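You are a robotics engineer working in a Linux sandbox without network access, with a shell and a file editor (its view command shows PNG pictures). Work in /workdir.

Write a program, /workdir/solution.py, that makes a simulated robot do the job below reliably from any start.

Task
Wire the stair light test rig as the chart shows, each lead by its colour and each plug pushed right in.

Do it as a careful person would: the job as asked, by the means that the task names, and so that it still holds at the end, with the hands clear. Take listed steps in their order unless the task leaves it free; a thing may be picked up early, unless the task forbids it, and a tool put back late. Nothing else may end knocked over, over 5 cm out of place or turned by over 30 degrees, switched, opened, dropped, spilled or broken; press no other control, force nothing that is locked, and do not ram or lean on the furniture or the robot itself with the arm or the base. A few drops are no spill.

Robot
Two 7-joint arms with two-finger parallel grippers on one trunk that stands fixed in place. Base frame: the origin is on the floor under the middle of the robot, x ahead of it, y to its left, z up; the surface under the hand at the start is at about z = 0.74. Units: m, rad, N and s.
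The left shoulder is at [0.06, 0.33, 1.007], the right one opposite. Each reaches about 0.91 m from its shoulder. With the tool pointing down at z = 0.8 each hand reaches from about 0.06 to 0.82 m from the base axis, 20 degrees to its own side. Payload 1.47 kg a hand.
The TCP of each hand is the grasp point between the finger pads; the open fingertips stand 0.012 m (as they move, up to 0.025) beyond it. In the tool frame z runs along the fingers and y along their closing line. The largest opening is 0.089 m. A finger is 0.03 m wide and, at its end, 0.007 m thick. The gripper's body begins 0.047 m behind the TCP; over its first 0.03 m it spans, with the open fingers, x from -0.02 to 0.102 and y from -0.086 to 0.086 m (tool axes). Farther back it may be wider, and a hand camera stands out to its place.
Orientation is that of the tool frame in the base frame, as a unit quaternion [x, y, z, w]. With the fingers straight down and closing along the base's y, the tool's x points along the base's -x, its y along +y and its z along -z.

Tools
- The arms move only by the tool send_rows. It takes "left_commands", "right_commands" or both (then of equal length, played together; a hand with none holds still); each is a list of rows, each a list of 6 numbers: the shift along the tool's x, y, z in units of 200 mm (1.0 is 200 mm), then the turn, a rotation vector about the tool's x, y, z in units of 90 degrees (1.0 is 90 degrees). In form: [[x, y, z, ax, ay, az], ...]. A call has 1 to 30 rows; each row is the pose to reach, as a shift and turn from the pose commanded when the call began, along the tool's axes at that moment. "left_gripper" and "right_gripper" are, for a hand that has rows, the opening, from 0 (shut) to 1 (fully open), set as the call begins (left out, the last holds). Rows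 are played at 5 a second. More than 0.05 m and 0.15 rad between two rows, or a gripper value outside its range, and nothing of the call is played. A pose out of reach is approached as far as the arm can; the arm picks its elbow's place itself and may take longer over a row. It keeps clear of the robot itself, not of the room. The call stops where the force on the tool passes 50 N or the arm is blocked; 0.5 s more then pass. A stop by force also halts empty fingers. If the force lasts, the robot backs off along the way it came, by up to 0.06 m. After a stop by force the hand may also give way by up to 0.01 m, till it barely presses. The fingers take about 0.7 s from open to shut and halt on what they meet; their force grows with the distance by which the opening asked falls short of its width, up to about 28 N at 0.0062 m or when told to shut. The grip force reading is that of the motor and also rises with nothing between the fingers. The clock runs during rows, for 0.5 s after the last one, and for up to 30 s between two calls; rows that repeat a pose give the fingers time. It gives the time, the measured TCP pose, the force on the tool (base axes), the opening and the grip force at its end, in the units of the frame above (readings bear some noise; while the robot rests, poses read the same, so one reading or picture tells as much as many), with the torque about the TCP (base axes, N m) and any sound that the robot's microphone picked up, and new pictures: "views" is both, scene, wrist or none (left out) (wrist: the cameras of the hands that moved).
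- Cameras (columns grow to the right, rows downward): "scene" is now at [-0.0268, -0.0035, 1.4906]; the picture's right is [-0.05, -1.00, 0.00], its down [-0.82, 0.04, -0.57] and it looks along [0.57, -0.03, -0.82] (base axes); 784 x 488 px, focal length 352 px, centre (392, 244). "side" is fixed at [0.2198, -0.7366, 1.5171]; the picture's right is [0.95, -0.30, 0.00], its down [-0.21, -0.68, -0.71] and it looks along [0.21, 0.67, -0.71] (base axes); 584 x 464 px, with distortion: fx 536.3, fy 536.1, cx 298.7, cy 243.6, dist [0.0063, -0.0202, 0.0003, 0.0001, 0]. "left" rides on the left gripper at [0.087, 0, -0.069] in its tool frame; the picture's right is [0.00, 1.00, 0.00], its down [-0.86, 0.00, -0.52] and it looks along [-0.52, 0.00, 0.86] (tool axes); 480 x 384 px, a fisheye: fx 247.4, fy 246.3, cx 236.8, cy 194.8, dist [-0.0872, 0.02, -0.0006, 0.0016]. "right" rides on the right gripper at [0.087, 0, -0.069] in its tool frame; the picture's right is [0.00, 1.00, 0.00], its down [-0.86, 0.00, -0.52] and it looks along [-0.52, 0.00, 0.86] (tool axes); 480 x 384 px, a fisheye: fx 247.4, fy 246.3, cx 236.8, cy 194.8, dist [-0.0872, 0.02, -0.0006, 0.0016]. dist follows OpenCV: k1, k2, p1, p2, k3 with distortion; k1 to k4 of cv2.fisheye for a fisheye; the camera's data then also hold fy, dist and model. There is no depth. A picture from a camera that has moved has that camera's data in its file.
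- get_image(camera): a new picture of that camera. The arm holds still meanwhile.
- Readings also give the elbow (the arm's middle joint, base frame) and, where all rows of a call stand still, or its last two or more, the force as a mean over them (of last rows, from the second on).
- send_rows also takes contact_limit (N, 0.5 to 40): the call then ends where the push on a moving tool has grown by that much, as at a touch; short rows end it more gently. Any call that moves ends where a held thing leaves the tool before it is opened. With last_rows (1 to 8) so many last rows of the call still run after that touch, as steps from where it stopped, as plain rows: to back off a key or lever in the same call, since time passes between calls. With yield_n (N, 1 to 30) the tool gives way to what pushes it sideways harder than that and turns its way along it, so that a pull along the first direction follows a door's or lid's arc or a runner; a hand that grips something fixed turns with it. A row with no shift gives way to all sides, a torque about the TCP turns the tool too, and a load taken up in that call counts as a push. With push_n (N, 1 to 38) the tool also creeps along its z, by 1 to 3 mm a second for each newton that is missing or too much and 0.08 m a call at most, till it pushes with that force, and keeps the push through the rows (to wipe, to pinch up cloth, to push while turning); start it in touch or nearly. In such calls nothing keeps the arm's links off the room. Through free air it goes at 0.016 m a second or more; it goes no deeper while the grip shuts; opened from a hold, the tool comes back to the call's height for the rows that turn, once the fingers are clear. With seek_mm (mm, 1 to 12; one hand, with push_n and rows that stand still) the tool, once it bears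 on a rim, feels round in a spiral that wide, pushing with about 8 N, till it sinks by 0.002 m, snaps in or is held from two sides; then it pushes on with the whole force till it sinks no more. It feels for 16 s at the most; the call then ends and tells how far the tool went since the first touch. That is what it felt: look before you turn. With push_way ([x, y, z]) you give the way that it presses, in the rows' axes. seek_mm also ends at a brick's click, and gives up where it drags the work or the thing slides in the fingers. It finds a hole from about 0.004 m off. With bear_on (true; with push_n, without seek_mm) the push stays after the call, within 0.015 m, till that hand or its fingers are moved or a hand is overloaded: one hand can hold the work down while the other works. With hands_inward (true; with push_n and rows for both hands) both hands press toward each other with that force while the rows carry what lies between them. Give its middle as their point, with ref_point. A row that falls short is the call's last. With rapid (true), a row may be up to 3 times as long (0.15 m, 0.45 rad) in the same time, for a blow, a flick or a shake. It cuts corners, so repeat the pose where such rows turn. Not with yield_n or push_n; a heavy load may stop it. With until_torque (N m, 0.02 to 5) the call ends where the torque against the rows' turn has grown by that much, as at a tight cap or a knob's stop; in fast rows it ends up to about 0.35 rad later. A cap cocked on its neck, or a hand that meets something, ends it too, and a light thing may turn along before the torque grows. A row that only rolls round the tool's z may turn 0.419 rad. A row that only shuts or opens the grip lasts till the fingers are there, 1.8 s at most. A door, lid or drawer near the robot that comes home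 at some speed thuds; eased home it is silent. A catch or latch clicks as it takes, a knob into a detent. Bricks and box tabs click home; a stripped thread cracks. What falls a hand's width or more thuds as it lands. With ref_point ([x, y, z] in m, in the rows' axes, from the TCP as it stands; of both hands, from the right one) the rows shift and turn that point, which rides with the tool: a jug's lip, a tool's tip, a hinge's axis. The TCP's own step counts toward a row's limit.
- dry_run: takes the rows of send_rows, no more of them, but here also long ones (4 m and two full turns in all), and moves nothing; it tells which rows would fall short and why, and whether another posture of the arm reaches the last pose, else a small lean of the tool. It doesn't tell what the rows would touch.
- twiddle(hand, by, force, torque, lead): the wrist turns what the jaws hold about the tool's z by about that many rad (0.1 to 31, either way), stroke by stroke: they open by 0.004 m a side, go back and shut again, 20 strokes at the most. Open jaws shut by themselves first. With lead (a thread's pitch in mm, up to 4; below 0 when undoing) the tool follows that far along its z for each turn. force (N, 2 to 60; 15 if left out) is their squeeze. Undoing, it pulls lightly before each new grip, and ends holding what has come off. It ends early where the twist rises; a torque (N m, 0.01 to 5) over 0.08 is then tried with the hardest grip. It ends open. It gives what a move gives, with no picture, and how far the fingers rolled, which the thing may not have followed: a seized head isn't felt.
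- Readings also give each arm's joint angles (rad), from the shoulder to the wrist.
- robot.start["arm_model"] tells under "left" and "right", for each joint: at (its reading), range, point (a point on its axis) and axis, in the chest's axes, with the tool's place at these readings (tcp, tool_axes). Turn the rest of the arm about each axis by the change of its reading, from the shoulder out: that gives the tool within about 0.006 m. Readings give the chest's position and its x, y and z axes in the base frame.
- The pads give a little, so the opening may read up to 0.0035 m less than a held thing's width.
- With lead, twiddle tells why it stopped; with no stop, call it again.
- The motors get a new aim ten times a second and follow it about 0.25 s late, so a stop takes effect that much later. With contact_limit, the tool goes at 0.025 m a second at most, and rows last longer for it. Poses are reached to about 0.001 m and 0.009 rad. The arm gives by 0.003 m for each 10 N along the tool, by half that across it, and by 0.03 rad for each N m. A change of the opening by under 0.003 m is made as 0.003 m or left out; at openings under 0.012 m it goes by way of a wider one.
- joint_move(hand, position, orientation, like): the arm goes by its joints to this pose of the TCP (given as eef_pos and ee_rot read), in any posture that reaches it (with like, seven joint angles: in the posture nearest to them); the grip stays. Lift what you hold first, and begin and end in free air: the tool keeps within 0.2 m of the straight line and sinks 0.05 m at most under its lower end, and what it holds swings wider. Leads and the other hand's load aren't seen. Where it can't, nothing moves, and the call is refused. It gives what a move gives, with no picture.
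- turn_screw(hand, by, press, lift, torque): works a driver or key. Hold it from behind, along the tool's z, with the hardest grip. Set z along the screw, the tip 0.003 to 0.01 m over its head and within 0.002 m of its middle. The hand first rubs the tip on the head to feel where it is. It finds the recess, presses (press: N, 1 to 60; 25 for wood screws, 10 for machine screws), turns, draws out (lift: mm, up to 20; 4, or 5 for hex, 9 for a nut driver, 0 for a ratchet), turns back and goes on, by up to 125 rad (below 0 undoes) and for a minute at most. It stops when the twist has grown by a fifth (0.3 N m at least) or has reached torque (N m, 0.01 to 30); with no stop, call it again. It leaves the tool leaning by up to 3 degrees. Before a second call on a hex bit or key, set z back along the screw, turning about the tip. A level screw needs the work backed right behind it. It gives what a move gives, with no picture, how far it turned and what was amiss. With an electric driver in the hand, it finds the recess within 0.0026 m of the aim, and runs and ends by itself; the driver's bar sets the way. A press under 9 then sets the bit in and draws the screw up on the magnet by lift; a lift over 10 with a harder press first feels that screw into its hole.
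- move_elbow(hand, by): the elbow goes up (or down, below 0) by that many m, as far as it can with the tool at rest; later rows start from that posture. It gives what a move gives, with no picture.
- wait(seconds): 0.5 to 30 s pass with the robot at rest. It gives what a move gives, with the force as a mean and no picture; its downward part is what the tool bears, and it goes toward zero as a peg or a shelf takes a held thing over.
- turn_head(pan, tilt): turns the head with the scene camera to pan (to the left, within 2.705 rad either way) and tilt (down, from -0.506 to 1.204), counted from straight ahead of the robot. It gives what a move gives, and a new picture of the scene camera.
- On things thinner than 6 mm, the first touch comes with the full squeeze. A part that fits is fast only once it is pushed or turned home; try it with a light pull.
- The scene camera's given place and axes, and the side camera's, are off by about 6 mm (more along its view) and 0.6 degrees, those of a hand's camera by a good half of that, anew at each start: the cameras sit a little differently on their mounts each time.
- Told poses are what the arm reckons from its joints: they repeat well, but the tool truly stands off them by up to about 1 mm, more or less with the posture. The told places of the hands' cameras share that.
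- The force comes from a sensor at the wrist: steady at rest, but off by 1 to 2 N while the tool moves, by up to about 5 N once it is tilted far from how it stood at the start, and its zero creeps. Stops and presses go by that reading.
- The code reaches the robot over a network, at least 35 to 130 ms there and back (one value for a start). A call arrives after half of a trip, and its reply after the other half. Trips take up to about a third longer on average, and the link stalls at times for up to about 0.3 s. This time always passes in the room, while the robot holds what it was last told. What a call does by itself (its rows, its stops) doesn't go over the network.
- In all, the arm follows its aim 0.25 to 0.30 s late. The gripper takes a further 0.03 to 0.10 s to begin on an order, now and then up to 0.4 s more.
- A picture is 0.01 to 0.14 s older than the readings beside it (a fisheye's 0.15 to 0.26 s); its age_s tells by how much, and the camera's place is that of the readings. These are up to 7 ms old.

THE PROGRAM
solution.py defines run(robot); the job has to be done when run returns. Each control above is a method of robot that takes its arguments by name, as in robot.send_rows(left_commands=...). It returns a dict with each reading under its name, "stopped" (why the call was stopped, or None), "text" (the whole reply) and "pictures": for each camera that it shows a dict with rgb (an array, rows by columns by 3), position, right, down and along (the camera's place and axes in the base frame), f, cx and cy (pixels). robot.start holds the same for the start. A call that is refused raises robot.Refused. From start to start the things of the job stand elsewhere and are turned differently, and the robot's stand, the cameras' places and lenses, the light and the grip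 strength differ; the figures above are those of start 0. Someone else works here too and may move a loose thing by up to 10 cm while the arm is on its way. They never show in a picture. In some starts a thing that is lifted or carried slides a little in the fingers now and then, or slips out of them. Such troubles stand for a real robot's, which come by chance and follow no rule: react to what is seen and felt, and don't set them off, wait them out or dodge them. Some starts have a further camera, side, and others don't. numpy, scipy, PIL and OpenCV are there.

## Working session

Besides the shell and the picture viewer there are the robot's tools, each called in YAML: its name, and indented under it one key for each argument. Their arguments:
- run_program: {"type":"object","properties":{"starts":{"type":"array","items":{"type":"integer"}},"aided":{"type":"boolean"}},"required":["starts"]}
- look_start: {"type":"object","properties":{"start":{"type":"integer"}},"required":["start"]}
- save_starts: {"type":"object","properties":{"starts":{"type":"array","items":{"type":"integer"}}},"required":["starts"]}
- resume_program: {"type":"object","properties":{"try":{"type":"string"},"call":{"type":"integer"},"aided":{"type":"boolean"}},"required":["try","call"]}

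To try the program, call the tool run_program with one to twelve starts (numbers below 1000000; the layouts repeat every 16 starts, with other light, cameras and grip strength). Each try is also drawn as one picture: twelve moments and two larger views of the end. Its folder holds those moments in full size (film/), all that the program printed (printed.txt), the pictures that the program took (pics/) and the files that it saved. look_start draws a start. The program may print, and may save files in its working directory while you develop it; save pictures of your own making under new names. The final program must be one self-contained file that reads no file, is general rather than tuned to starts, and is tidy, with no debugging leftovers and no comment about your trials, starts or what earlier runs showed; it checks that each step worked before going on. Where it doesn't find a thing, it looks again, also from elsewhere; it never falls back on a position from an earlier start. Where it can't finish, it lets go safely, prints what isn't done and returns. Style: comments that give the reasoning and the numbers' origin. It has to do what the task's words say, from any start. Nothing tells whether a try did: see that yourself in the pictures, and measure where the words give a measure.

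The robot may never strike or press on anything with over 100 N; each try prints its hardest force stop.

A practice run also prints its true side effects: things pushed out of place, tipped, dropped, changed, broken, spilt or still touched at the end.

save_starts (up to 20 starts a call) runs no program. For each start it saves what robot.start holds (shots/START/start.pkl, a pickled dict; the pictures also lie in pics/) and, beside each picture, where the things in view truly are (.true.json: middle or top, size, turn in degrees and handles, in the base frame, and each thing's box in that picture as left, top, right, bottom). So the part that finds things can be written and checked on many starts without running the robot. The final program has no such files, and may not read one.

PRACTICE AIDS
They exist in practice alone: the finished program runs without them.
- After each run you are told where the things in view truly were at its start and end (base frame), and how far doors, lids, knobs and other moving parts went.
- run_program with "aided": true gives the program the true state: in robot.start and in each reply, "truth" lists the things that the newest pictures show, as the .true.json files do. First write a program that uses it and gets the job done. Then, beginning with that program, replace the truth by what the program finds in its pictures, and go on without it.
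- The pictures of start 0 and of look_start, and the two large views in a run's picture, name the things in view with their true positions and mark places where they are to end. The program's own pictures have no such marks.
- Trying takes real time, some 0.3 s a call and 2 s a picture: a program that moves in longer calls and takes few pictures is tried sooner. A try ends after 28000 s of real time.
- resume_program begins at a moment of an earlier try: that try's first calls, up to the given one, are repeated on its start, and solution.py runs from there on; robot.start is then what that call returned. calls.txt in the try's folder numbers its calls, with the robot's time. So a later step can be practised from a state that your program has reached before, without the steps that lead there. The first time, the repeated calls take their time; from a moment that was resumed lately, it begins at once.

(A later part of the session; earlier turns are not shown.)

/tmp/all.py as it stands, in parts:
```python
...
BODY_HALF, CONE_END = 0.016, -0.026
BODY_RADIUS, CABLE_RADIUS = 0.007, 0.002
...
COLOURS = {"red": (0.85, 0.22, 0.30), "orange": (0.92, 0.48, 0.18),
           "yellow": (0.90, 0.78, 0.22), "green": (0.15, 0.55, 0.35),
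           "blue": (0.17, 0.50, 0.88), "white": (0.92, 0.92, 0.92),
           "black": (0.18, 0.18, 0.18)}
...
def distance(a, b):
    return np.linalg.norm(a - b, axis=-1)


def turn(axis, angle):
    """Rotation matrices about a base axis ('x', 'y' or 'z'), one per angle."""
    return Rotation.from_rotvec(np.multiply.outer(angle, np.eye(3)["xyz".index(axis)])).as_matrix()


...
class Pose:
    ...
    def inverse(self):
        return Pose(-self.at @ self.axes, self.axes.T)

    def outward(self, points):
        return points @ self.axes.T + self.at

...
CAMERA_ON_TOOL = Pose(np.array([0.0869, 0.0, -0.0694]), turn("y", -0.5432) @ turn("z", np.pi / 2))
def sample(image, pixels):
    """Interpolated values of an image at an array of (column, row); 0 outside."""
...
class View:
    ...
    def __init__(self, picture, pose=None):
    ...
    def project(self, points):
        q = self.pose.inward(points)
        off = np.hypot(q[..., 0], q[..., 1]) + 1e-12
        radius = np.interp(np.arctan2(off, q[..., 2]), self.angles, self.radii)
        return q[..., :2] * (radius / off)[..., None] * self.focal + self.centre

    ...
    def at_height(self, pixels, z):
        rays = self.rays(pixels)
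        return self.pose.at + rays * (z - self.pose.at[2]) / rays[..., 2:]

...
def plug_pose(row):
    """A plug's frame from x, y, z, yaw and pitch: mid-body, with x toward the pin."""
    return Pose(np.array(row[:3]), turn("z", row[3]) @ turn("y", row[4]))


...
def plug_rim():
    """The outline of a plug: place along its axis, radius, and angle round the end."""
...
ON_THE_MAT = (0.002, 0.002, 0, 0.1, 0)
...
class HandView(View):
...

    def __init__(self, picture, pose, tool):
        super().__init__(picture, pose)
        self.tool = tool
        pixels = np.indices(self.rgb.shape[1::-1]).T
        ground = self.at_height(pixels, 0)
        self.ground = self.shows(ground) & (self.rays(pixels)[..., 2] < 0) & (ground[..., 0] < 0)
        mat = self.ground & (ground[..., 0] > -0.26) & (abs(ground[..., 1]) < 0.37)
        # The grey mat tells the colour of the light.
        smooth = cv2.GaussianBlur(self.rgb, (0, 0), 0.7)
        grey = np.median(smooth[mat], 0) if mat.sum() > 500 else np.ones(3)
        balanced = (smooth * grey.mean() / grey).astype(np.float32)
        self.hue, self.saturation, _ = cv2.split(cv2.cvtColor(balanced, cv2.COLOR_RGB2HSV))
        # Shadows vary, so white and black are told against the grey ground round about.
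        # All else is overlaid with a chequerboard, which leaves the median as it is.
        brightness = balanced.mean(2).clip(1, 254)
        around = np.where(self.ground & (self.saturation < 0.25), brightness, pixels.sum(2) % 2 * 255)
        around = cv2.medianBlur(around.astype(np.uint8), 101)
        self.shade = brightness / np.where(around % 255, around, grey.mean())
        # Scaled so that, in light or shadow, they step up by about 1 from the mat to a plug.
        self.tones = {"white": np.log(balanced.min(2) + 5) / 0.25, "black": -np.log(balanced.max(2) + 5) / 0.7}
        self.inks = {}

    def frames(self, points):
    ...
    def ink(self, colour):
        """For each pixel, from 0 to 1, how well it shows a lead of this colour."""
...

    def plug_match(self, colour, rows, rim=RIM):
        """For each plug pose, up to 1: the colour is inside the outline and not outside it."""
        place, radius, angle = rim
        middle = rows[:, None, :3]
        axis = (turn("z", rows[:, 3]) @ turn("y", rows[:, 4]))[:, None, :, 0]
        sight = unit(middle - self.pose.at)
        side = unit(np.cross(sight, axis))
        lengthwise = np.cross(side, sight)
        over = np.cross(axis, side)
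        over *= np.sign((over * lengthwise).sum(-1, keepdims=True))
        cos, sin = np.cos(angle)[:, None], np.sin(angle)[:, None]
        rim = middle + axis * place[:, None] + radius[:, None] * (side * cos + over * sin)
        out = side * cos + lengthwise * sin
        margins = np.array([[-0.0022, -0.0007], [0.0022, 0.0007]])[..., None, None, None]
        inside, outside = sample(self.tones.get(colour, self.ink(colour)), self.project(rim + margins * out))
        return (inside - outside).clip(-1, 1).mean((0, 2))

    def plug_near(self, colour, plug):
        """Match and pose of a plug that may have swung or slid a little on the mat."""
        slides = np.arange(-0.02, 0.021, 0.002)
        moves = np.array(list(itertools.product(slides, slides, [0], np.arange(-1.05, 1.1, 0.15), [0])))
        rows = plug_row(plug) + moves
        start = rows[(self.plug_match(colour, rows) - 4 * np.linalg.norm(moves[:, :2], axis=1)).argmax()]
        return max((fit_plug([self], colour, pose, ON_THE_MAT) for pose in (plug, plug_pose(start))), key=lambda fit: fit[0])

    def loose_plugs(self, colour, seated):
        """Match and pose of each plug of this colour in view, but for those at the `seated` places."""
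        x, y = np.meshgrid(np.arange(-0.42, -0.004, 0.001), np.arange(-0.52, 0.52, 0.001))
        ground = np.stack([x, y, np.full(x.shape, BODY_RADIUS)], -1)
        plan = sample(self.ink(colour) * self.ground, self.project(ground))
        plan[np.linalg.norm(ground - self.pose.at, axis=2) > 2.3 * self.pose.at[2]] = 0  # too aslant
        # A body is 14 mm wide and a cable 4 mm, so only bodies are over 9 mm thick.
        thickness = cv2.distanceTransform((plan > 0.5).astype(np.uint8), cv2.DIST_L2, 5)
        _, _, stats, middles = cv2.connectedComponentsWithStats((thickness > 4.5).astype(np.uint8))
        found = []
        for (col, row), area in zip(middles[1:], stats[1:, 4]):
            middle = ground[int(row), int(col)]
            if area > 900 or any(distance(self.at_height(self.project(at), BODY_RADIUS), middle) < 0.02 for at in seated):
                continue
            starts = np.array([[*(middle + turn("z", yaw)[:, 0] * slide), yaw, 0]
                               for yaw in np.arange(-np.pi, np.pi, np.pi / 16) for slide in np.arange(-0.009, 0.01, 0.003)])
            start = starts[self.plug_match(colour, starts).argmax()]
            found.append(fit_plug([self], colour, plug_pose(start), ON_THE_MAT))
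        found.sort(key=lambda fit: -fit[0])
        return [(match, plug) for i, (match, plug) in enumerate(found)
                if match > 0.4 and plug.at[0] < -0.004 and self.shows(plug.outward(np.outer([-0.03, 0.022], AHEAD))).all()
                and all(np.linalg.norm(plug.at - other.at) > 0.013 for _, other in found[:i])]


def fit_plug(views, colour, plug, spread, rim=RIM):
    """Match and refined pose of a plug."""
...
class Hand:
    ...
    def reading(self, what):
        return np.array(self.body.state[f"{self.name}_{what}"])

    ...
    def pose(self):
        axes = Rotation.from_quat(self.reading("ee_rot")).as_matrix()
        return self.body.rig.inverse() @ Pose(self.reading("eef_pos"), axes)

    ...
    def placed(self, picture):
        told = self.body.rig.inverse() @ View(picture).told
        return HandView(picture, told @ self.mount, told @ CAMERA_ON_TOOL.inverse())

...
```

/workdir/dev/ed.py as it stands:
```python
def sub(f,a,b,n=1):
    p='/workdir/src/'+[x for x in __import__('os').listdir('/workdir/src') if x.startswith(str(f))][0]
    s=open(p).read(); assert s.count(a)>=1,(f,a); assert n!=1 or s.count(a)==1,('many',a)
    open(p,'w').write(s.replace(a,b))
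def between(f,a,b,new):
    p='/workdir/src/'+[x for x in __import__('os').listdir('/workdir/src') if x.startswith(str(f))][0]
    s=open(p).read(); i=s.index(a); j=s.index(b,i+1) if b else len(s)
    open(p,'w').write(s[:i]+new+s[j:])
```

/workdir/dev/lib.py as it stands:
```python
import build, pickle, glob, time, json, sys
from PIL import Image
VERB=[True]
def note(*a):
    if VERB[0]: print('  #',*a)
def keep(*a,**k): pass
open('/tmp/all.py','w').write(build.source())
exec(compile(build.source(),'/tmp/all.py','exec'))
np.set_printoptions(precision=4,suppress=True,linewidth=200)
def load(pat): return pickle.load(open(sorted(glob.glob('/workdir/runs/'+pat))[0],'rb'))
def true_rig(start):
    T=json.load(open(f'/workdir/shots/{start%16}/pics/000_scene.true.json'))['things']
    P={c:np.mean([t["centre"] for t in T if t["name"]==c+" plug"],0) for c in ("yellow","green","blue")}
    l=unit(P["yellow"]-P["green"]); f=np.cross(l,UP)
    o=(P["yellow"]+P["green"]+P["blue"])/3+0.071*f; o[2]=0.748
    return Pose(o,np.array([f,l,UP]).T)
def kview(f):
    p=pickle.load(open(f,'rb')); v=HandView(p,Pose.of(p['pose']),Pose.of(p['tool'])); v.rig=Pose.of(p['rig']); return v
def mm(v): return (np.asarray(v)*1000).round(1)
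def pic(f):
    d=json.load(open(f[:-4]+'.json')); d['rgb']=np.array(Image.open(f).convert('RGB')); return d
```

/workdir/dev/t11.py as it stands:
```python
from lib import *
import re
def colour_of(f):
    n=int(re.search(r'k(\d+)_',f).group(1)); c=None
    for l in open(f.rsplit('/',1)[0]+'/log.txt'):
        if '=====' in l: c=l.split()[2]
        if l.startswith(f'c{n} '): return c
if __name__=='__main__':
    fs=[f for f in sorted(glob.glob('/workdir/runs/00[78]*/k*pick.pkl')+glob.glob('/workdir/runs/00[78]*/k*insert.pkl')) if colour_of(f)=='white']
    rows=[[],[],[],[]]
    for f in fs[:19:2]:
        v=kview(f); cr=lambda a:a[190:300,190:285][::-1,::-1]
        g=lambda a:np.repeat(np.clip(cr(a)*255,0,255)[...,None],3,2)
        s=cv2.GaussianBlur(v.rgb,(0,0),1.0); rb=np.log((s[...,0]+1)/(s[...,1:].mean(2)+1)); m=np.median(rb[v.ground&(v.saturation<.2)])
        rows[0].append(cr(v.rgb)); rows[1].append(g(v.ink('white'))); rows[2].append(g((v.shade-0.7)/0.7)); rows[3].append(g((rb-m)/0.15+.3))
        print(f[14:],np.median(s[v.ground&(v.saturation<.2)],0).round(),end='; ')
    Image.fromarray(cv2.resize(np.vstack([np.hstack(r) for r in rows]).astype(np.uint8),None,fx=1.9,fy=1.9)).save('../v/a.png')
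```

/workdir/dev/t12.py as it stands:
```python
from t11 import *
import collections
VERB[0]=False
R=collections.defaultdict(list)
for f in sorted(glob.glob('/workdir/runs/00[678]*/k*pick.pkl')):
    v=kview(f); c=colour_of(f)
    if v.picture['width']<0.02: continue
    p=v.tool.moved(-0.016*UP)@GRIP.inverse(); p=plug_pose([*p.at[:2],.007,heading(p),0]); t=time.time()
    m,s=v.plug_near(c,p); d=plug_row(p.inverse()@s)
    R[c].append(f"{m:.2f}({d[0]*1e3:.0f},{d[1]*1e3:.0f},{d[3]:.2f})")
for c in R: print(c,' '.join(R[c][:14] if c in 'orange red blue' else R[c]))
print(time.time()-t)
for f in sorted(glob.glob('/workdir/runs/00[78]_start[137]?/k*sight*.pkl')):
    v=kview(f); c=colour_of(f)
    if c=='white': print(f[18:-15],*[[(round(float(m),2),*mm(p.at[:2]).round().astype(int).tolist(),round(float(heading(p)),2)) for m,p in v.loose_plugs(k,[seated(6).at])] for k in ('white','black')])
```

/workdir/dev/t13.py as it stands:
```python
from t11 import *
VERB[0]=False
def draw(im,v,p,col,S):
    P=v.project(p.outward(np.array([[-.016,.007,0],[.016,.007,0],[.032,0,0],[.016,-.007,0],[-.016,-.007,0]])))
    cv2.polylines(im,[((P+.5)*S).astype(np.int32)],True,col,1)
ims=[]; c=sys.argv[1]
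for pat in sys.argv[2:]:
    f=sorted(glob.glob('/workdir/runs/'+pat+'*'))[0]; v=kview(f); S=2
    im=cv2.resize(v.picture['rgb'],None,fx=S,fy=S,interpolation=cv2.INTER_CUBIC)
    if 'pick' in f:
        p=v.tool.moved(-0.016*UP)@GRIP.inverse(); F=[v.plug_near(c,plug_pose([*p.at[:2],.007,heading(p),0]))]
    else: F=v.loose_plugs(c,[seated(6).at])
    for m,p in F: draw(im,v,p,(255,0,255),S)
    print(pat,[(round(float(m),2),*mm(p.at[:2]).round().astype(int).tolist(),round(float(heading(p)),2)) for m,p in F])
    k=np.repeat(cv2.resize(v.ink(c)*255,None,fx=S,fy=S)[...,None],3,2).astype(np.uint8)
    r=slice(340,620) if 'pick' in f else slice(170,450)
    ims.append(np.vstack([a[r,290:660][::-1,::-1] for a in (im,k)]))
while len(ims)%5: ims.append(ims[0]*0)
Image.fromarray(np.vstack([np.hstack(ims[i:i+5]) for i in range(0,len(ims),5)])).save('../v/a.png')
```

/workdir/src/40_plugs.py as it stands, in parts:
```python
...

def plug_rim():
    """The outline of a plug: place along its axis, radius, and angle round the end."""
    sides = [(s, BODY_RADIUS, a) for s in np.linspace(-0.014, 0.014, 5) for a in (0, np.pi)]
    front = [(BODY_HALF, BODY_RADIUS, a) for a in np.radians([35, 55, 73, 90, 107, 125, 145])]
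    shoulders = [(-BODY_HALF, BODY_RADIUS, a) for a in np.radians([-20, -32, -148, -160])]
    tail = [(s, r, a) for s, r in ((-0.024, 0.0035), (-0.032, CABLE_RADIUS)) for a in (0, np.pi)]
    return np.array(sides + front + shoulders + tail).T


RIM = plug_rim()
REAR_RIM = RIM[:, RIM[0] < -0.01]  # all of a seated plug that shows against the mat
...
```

View /workdir/v/a.png

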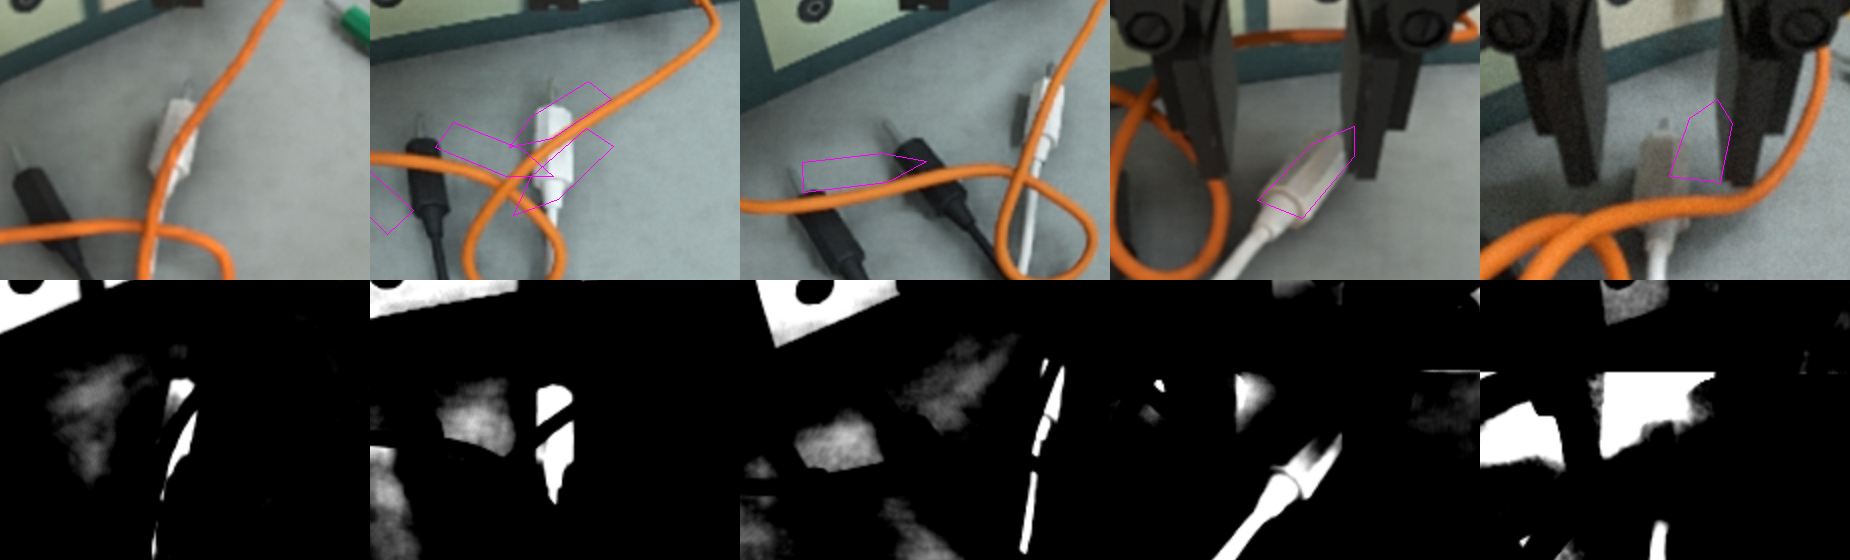

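```bash
cd /workdir/dev; python3 - <<'E'
from ed import *
sub(40,"    def __init__(self, picture, pose, tool):\n","    def __init__(self, picture, pose, tool, opening):\n")
sub(40,"        self.inks = {}\n",'''        self.inks, self.clear_parts = {}, {}
        self.fingers = np.zeros(brightness.shape, np.uint8)
        for side in (1, -1):  # as boxes that thicken from the tip up
            corners = [(x, side * (opening / 2 + y), z) for x in (-0.016, 0.016)
                       for y, z in ((0, 0.025), (0.008, 0.025), (0, -0.03), (0.025, -0.03))]
            pixels = self.project(tool.outward(np.array(corners))).round().astype(np.int32)
            cv2.fillConvexPoly(self.fingers, cv2.convexHull(pixels), 1)
''')
sub(40,'''    def plug_match(self''','''    def clear_part(self, colour):
        """For each pixel, 1 unless a finger or another lead may hide this colour there."""
        if colour not in self.clear_parts:
            others = np.max([self.ink(name) for name in COLOURS if name not in (colour, "white")], 0) > 0.6
            self.clear_parts[colour] = 1 - cv2.dilate(others | self.fingers, np.ones((3, 3))).astype(np.float32)
        return self.clear_parts[colour]

    def plug_match(self''')
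between(40,"        inside, outside = sample(self.tones","    def plug_near",'''        pixels = self.project(rim + margins * out)
        inside, outside = sample(self.tones.get(colour, self.ink(colour)), pixels)
        clear = sample(self.clear_part(colour), pixels).min(0)
        return ((inside - outside).clip(-1, 1) * clear).mean((0, 2)) / (0.35 + 0.65 * clear.mean((0, 2)))

''')
between(40,"        plan = sample(self.ink(colour) * self.ground","        found.sort(",'''        pixels = self.project(ground)
        clear = self.clear_part(colour) * self.ground
        inked, seen = (cv2.GaussianBlur(sample(image, pixels), (0, 0), 4) for image in (self.ink(colour) * clear, clear))
        # Over that spread a body, 14 mm wide, is nearly all colour and a 4 mm cable under half.
        share = inked / (seen + 0.1) * (distance(ground, self.pose.at) < 2.3 * self.pose.at[2])  # not too aslant
        _, _, _, middles = cv2.connectedComponentsWithStats(
            ((share > 0.45) & (share == cv2.dilate(share, np.ones((21, 21))))).astype(np.uint8))
        found = []
        for col, row in middles[1:].astype(int):
            middle = ground[row, col]
            if any(distance(self.at_height(self.project(at), BODY_RADIUS), middle) < 0.02 for at in seated):
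                continue
            starts = np.array([[*(middle + turn("z", yaw) @ (x, y, 0)), yaw, 0] for yaw in np.arange(-3, 3.1, 0.2)
                               for x in np.arange(-0.012, 0.013, 0.004) for y in (-0.003, 0, 0.003)])
            # With its cable hidden a plug looks much the same reversed; most point at the rig.
            start = starts[(self.plug_match(colour, starts) + 0.04 * np.cos(starts[:, 3])).argmax()]
            found.append(fit_plug([self], colour, plug_pose(start), ON_THE_MAT))
''')
sub(50,"told @ CAMERA_ON_TOOL.inverse())",'told @ CAMERA_ON_TOOL.inverse(), self.reading("width"))')
E
sed -i "s/Pose.of(p\['tool'\]))/Pose.of(p['tool']),p['width'])/" lib.py; time python3 t12.py | sed 's/, /,/g' | grep -v "^start11"; python3 t13.py white 008_start34/k342 008_start75/k344 008_start75/k366 008_start34/k304 007_start0/k256
```

```text
orange 0.79(-2,-1,-0.01) 0.79(1,-1,-0.00) 0.61(-1,1,0.02) 0.76(-3,-0,-0.00) 0.85(-1,2,0.00) 0.81(4,-1,-0.00) 0.82(2,2,-0.01) 0.67(-2,2,-0.02) 0.82(3,1,-0.00) 0.76(-1,-0,-0.00) 0.81(-0,0,0.00) 0.75(-2,1,0.01) 0.77(-1,1,0.02) 0.83(-1,1,-0.01)
red 0.63(1,-1,0.01) 0.61(-2,-0,0.00) 0.73(-1,-0,-0.01) 0.59(-1,-1,0.00) 0.79(-1,-1,0.00) 0.60(-1,1,-0.01) 0.80(-1,-0,0.01) 0.60(-0,-1,-0.00) 0.63(-0,-2,0.02) 0.60(-0,-0,-0.01) 0.69(-2,-1,-0.00) 0.75(-1,0,-0.00) 0.67(-3,-0,-0.01) 0.80(0,-0,-0.01)
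blue 0.84(0,2,0.01) 0.76(0,0,0.01) 0.83(-1,2,0.00) 0.80(-0,0,0.02) 0.74(-0,1,0.01) 0.75(-1,-1,0.00)
white 0.89(1,2,-0.01) 0.36(17,-9,0.01) 0.74(-1,0,0.02) 0.40(16,-14,-0.06) 0.86(2,-1,0.04) 0.56(3,-11,-0.56) 0.97(0,1,-0.00) 0.59(-17,6,-0.72)
green 0.55(3,1,0.00) 0.53(-0,1,-0.01) 0.56(1,2,0.03)
yellow 0.73(-3,-1,0.00) 0.83(-1,-0,-0.01) 0.78(-1,-2,-0.00) 0.47(10,4,0.37) 0.82(5,-3,0.13) 0.79(0,-3,0.22) 0.75(-2,0,-0.00) 0.48(11,3,0.34) 0.76(1,-7,0.07) 0.78(-2,-6,0.21)
0.10520172119140625
start13/k228_l [(1.0,-72,-238,0.0),(0.93,-72,-194,0.02)] [(0.74,-74,-130,0.01),(0.61,-72,-85,0.04),(0.48,-107,-137,-0.12),(0.43,-146,-138,-0.04)]
start13/k284_l [(0.71,-68,-178,-0.8)] [(0.74,-75,-86,0.0),(0.69,-76,-130,-0.07),(0.49,-116,-125,-0.78),(0.41,-81,-298,0.15)]
start34/k271_r [(0.96,-75,-239,0.02),(0.74,-75,-195,0.01)] [(0.67,-77,-86,0.05),(0.59,-77,-131,0.03)]
start34/k273_r [(1.0,-73,-236,-0.0),(0.86,-73,-192,-0.02)] [(0.73,-75,-83,0.02),(0.7,-76,-128,0.08),(0.42,-148,-136,-0.05)]
start34/k298_r [(0.88,-71,-178,-0.2),(0.46,-168,-119,2.0)] [(0.69,-77,-86,0.02),(0.59,-78,-130,0.02),(0.41,-138,-138,-0.09)]
start34/k300_r [(0.87,-70,-179,-0.27),(0.51,-134,6,0.27),(0.43,-40,58,-2.64)] [(0.71,-76,-129,0.01),(0.62,-74,-85,-0.01)]
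start34/k323_r [(0.57,-82,-7,0.61),(0.53,-65,2,0.45),(0.52,-162,-70,1.88),(0.5,-74,-189,-0.78),(0.44,-153,-53,-2.57)] [(0.67,-75,-130,-0.02),(0.66,-75,-87,0.01),(0.47,-112,-126,-3.07),(0.41,-160,-73,-0.89)]
start34/k340_r [(0.79,-74,-186,-0.81),(0.44,-113,-142,-0.67)] [(0.72,-76,-129,0.0),(0.71,-76,-86,0.02)]
start34/k342_r [(0.79,-74,-186,-0.82),(0.46,-131,-108,-0.86)] [(0.73,-76,-85,0.02),(0.72,-76,-128,0.0)]
start75/k310_r [(0.99,-76,-238,-0.0),(0.81,-77,-194,-0.01)] [(0.73,-78,-87,-0.02),(0.61,-79,-131,0.05),(0.42,-119,-142,-0.24)]
start75/k312_r [(0.99,-74,-238,-0.01),(0.84,-74,-193,-0.0)] [(0.74,-76,-129,0.01),(0.64,-75,-85,0.02),(0.45,-115,-139,-0.23)]
start75/k342_l [(0.8,-70,-181,-0.24),(0.46,-192,-25,-2.77),(0.44,-23,50,0.28)] [(0.78,-71,-85,-0.0),(0.72,-72,-130,-0.01),(0.41,-76,-297,0.09)]
start75/k344_l [(0.89,-72,-181,-0.26),(0.51,-129,2,0.37),(0.46,-34,52,0.38)] [(0.81,-76,-130,0.01),(0.75,-73,-86,-0.01),(0.44,-79,-298,0.15)]
start75/k366_l [(0.64,-78,-186,-0.95)] [(0.76,-76,-130,-0.03),(0.68,-74,-86,-0.01),(0.51,-150,-132,-0.05),(0.47,-137,-98,2.04),(0.44,-123,-121,-0.9)]
start75/k383_l [(0.65,-78,-192,-0.9),(0.43,-22,35,0.12),(0.42,-54,-105,-1.62)] [(0.77,-77,-132,-0.03),(0.7,-74,-88,-0.01),(0.52,-151,-134,-0.05),(0.47,-138,-101,2.04),(0.46,-117,-135,-0.87)]
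008_start34/k342 [(0.79, -74, -186, -0.82), (0.46, -131, -108, -0.86)]
008_start75/k344 [(0.89, -72, -181, -0.26), (0.51, -129, 2, 0.37), (0.46, -34, 52, 0.38)]
008_start75/k366 [(0.64, -78, -186, -0.95)]
008_start34/k304 [(0.56, -71, -192, -0.86)]
007_start0/k256 [(0.36, -60, -198, -0.72)]
real	0m24.504s
user	0m24.095s
sys	0m0.871s
```

```bash
cd /workdir/dev; sed -i 's/v.ink(c)\*255/(v.ink(c)*.5+.5)*v.clear_part(c)*255/; s/^for pat in sys.argv\[2:\]:/for pat in sys.argv[1:]:/; s/v=kview(f); S=2/v=kview(f); S=2; c=colour_of(f)/' t13.py; python3 t13.py 008_start34/k304 008_start75/k348 008_start34/k199 007_start13/k358 007_start6/k098
```

```text
008_start34/k304 [(0.56, -71, -192, -0.86)]
008_start75/k348 [(0.59, -85, -170, -0.99)]
008_start34/k199 [(0.47, -63, 302, 0.75)]
007_start13/k358 [(0.56, -75, -345, 0.03)]
007_start6/k098 [(0.6, -75, 130, 0.0)]
```

View /workdir/v/a.png

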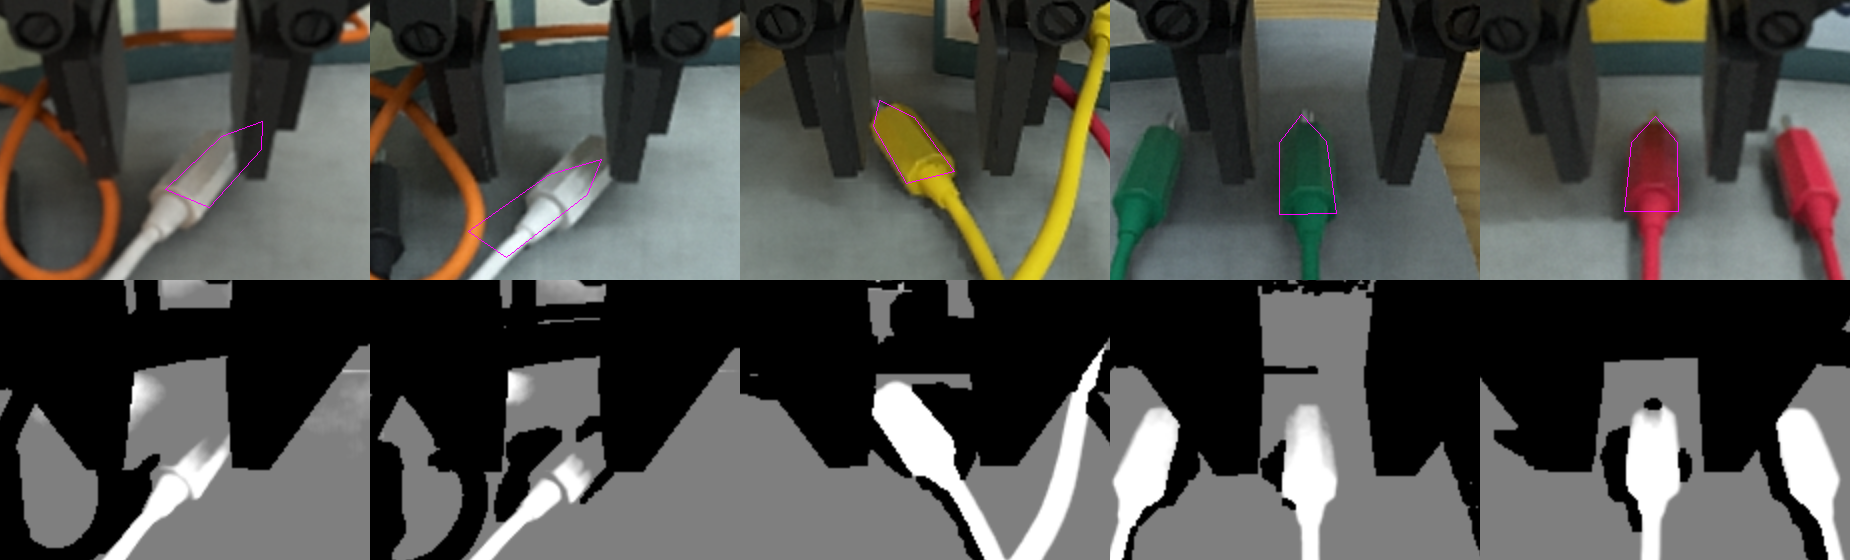

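```bash
cd /workdir/dev; python3 - <<'E'
from ed import *
sub(40,'''            others = np.max([self.ink(name) for name in COLOURS if name not in (colour, "white")], 0) > 0.6
''','''            # Not white and black, which are too like the mat's own light and shadow.
            others = np.max([self.ink(name) for name in COLOURS if name not in (colour, *self.tones)], 0) > 0.6
''')
sub(40,'''        return ((inside - outside).clip(-1, 1) * clear).mean((0, 2)) / (0.35 + 0.65 * clear.mean((0, 2)))
''','''        steps = (inside - outside).clip(-1, 1)
        # A cable gives one edge of a body as well; only a body gives the opposite one too.
        opposite = np.roll(steps + 1 - clear, len(place) // 2, axis=2)
        steps = (steps + np.minimum(steps, opposite)) / 2
        return (steps * clear).mean((0, 2)) / (0.35 + 0.65 * clear.mean((0, 2)))
''')
between(40,"def plug_rim():","RIM = plug_rim()",'''def plug_rim():
    """A plug's outline, one half and then the other: place on its axis, radius, angle round it."""
    side = [(s, BODY_RADIUS, 0) for s in np.linspace(-0.014, 0.014, 5)]
    front = [(BODY_HALF, BODY_RADIUS, a) for a in np.radians([35, 55, 78])]
    shoulder = [(-BODY_HALF, BODY_RADIUS, a) for a in np.radians([-20, -32])]
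    half = np.array(side + front + shoulder + [(-0.024, 0.0035, 0), (-0.032, CABLE_RADIUS, 0)])
    return np.vstack([half, half * (1, 1, -1) + (0, 0, np.pi)]).T


''')
sub(40,"(0.025, -0.03))]","(0.021, -0.03))]")
E
python3 t12.py | sed 's/, /,/g' | grep -v "^start11"; python3 t13.py 008_start34/k304 008_start75/k348 008_start34/k199 007_start13/k358 007_start6/k098
```

```text
orange 0.84(-1,-1,-0.00) 0.84(1,-1,0.01) 0.59(1,1,0.03) 0.81(-2,0,0.01) 0.86(-1,2,0.02) 0.82(4,-1,-0.00) 0.81(2,3,0.00) 0.80(-1,2,0.02) 0.82(3,1,0.01) 0.83(-0,-0,0.01) 0.83(-0,0,-0.00) 0.82(-1,1,0.02) 0.82(-0,1,0.01) 0.83(0,1,-0.01)
red 0.77(1,-1,0.01) 0.79(0,-0,0.01) 0.81(-0,-0,-0.02) 0.78(1,-1,0.00) 0.88(-0,-1,-0.00) 0.78(1,1,0.01) 0.90(-0,-0,0.00) 0.75(2,-1,0.01) 0.86(0,-3,0.00) 0.79(-0,-1,-0.02) 0.82(-0,-1,0.01) 0.82(-1,0,-0.00) 0.81(-0,-0,-0.00) 0.86(1,-0,-0.00)
blue 0.85(1,1,0.00) 0.85(1,0,0.01) 0.83(-0,2,0.00) 0.87(0,0,0.01) 0.89(-1,1,0.00) 0.87(-1,-1,0.00)
white 1.00(1,2,0.01) 0.36(17,-9,0.01) 0.99(-1,-0,0.04) 0.37(15,12,-0.27) 0.89(2,-1,0.01) 0.67(-1,-8,-0.59) 1.00(1,0,0.02) 0.60(-2,-8,-0.63)
green 0.56(3,1,-0.00) 0.58(-0,0,-0.02) 0.61(3,1,-0.01)
yellow 0.80(-2,-0,0.01) 0.84(-1,-0,0.01) 0.88(-1,-2,0.00) 0.72(10,3,0.39) 0.84(5,-3,0.13) 0.66(0,-3,0.23) 0.82(-0,0,-0.00) 0.72(10,3,0.39) 0.60(2,-7,0.07) 0.68(-1,-6,0.22)
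0.09471464157104492
start13/k228_l [(0.99,-72,-238,0.0),(0.9,-72,-194,0.02)] [(0.72,-74,-130,0.0),(0.6,-72,-85,-0.0),(0.45,-107,-137,-0.13)]
start13/k284_l [(0.83,-66,-180,-0.7),(0.44,-60,-150,-2.24)] [(0.71,-75,-86,-0.0),(0.64,-76,-130,-0.06),(0.43,-82,-298,0.17)]
start34/k271_r [(0.94,-75,-239,0.02),(0.73,-75,-195,0.02)] [(0.65,-77,-85,0.06),(0.57,-77,-131,0.05)]
start34/k273_r [(1.0,-73,-236,-0.01),(0.84,-73,-192,-0.03)] [(0.7,-75,-83,0.03),(0.68,-75,-128,0.09)]
start34/k298_r [(0.84,-71,-178,-0.2)] [(0.67,-77,-86,-0.05),(0.57,-77,-129,0.04)]
start34/k300_r [(0.87,-70,-179,-0.27),(0.49,-138,5,0.22)] [(0.71,-74,-129,0.01),(0.62,-74,-85,-0.01)]
start34/k323_r [(0.69,-74,-187,-0.8),(0.49,-90,-14,-2.47),(0.48,-66,2,0.45)] [(0.64,-75,-130,-0.02),(0.63,-74,-87,0.02)]
start34/k340_r [(0.78,-74,-187,-0.79),(0.46,-116,-145,0.65)] [(0.7,-76,-129,-0.0),(0.68,-76,-86,0.02)]
start34/k342_r [(0.74,-74,-186,-0.85),(0.48,-37,38,0.47)] [(0.72,-74,-85,0.01),(0.71,-76,-128,0.0)]
start75/k310_r [(0.98,-76,-238,-0.01),(0.78,-76,-194,0.0)] [(0.71,-77,-87,-0.05),(0.57,-78,-130,0.05),(0.4,-122,-144,-0.31)]
start75/k312_r [(0.99,-74,-238,-0.02),(0.82,-74,-193,-0.01)] [(0.71,-76,-129,0.01),(0.63,-75,-85,0.01),(0.42,-117,-140,-0.26)]
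start75/k342_l [(0.79,-70,-181,-0.25),(0.4,-23,54,0.36)] [(0.79,-71,-85,-0.0),(0.72,-72,-129,-0.01),(0.42,-76,-297,0.09)]
start75/k344_l [(0.9,-72,-181,-0.26)] [(0.79,-76,-130,0.01),(0.75,-73,-86,-0.01),(0.44,-79,-298,0.13)]
start75/k366_l [(0.64,-79,-186,-0.96)] [(0.74,-76,-130,-0.02),(0.68,-74,-86,-0.01)]
start75/k383_l [(0.66,-78,-191,-0.89)] [(0.74,-76,-132,-0.02),(0.7,-74,-88,-0.01)]
008_start34/k304 [(0.67, -74, -189, -0.88)]
008_start75/k348 [(0.6, -75, -188, -0.9)]
008_start34/k199 [(0.72, -64, 301, 0.78)]
007_start13/k358 [(0.61, -74, -346, -0.01)]
007_start6/k098 [(0.75, -73, 130, 0.02)]
```

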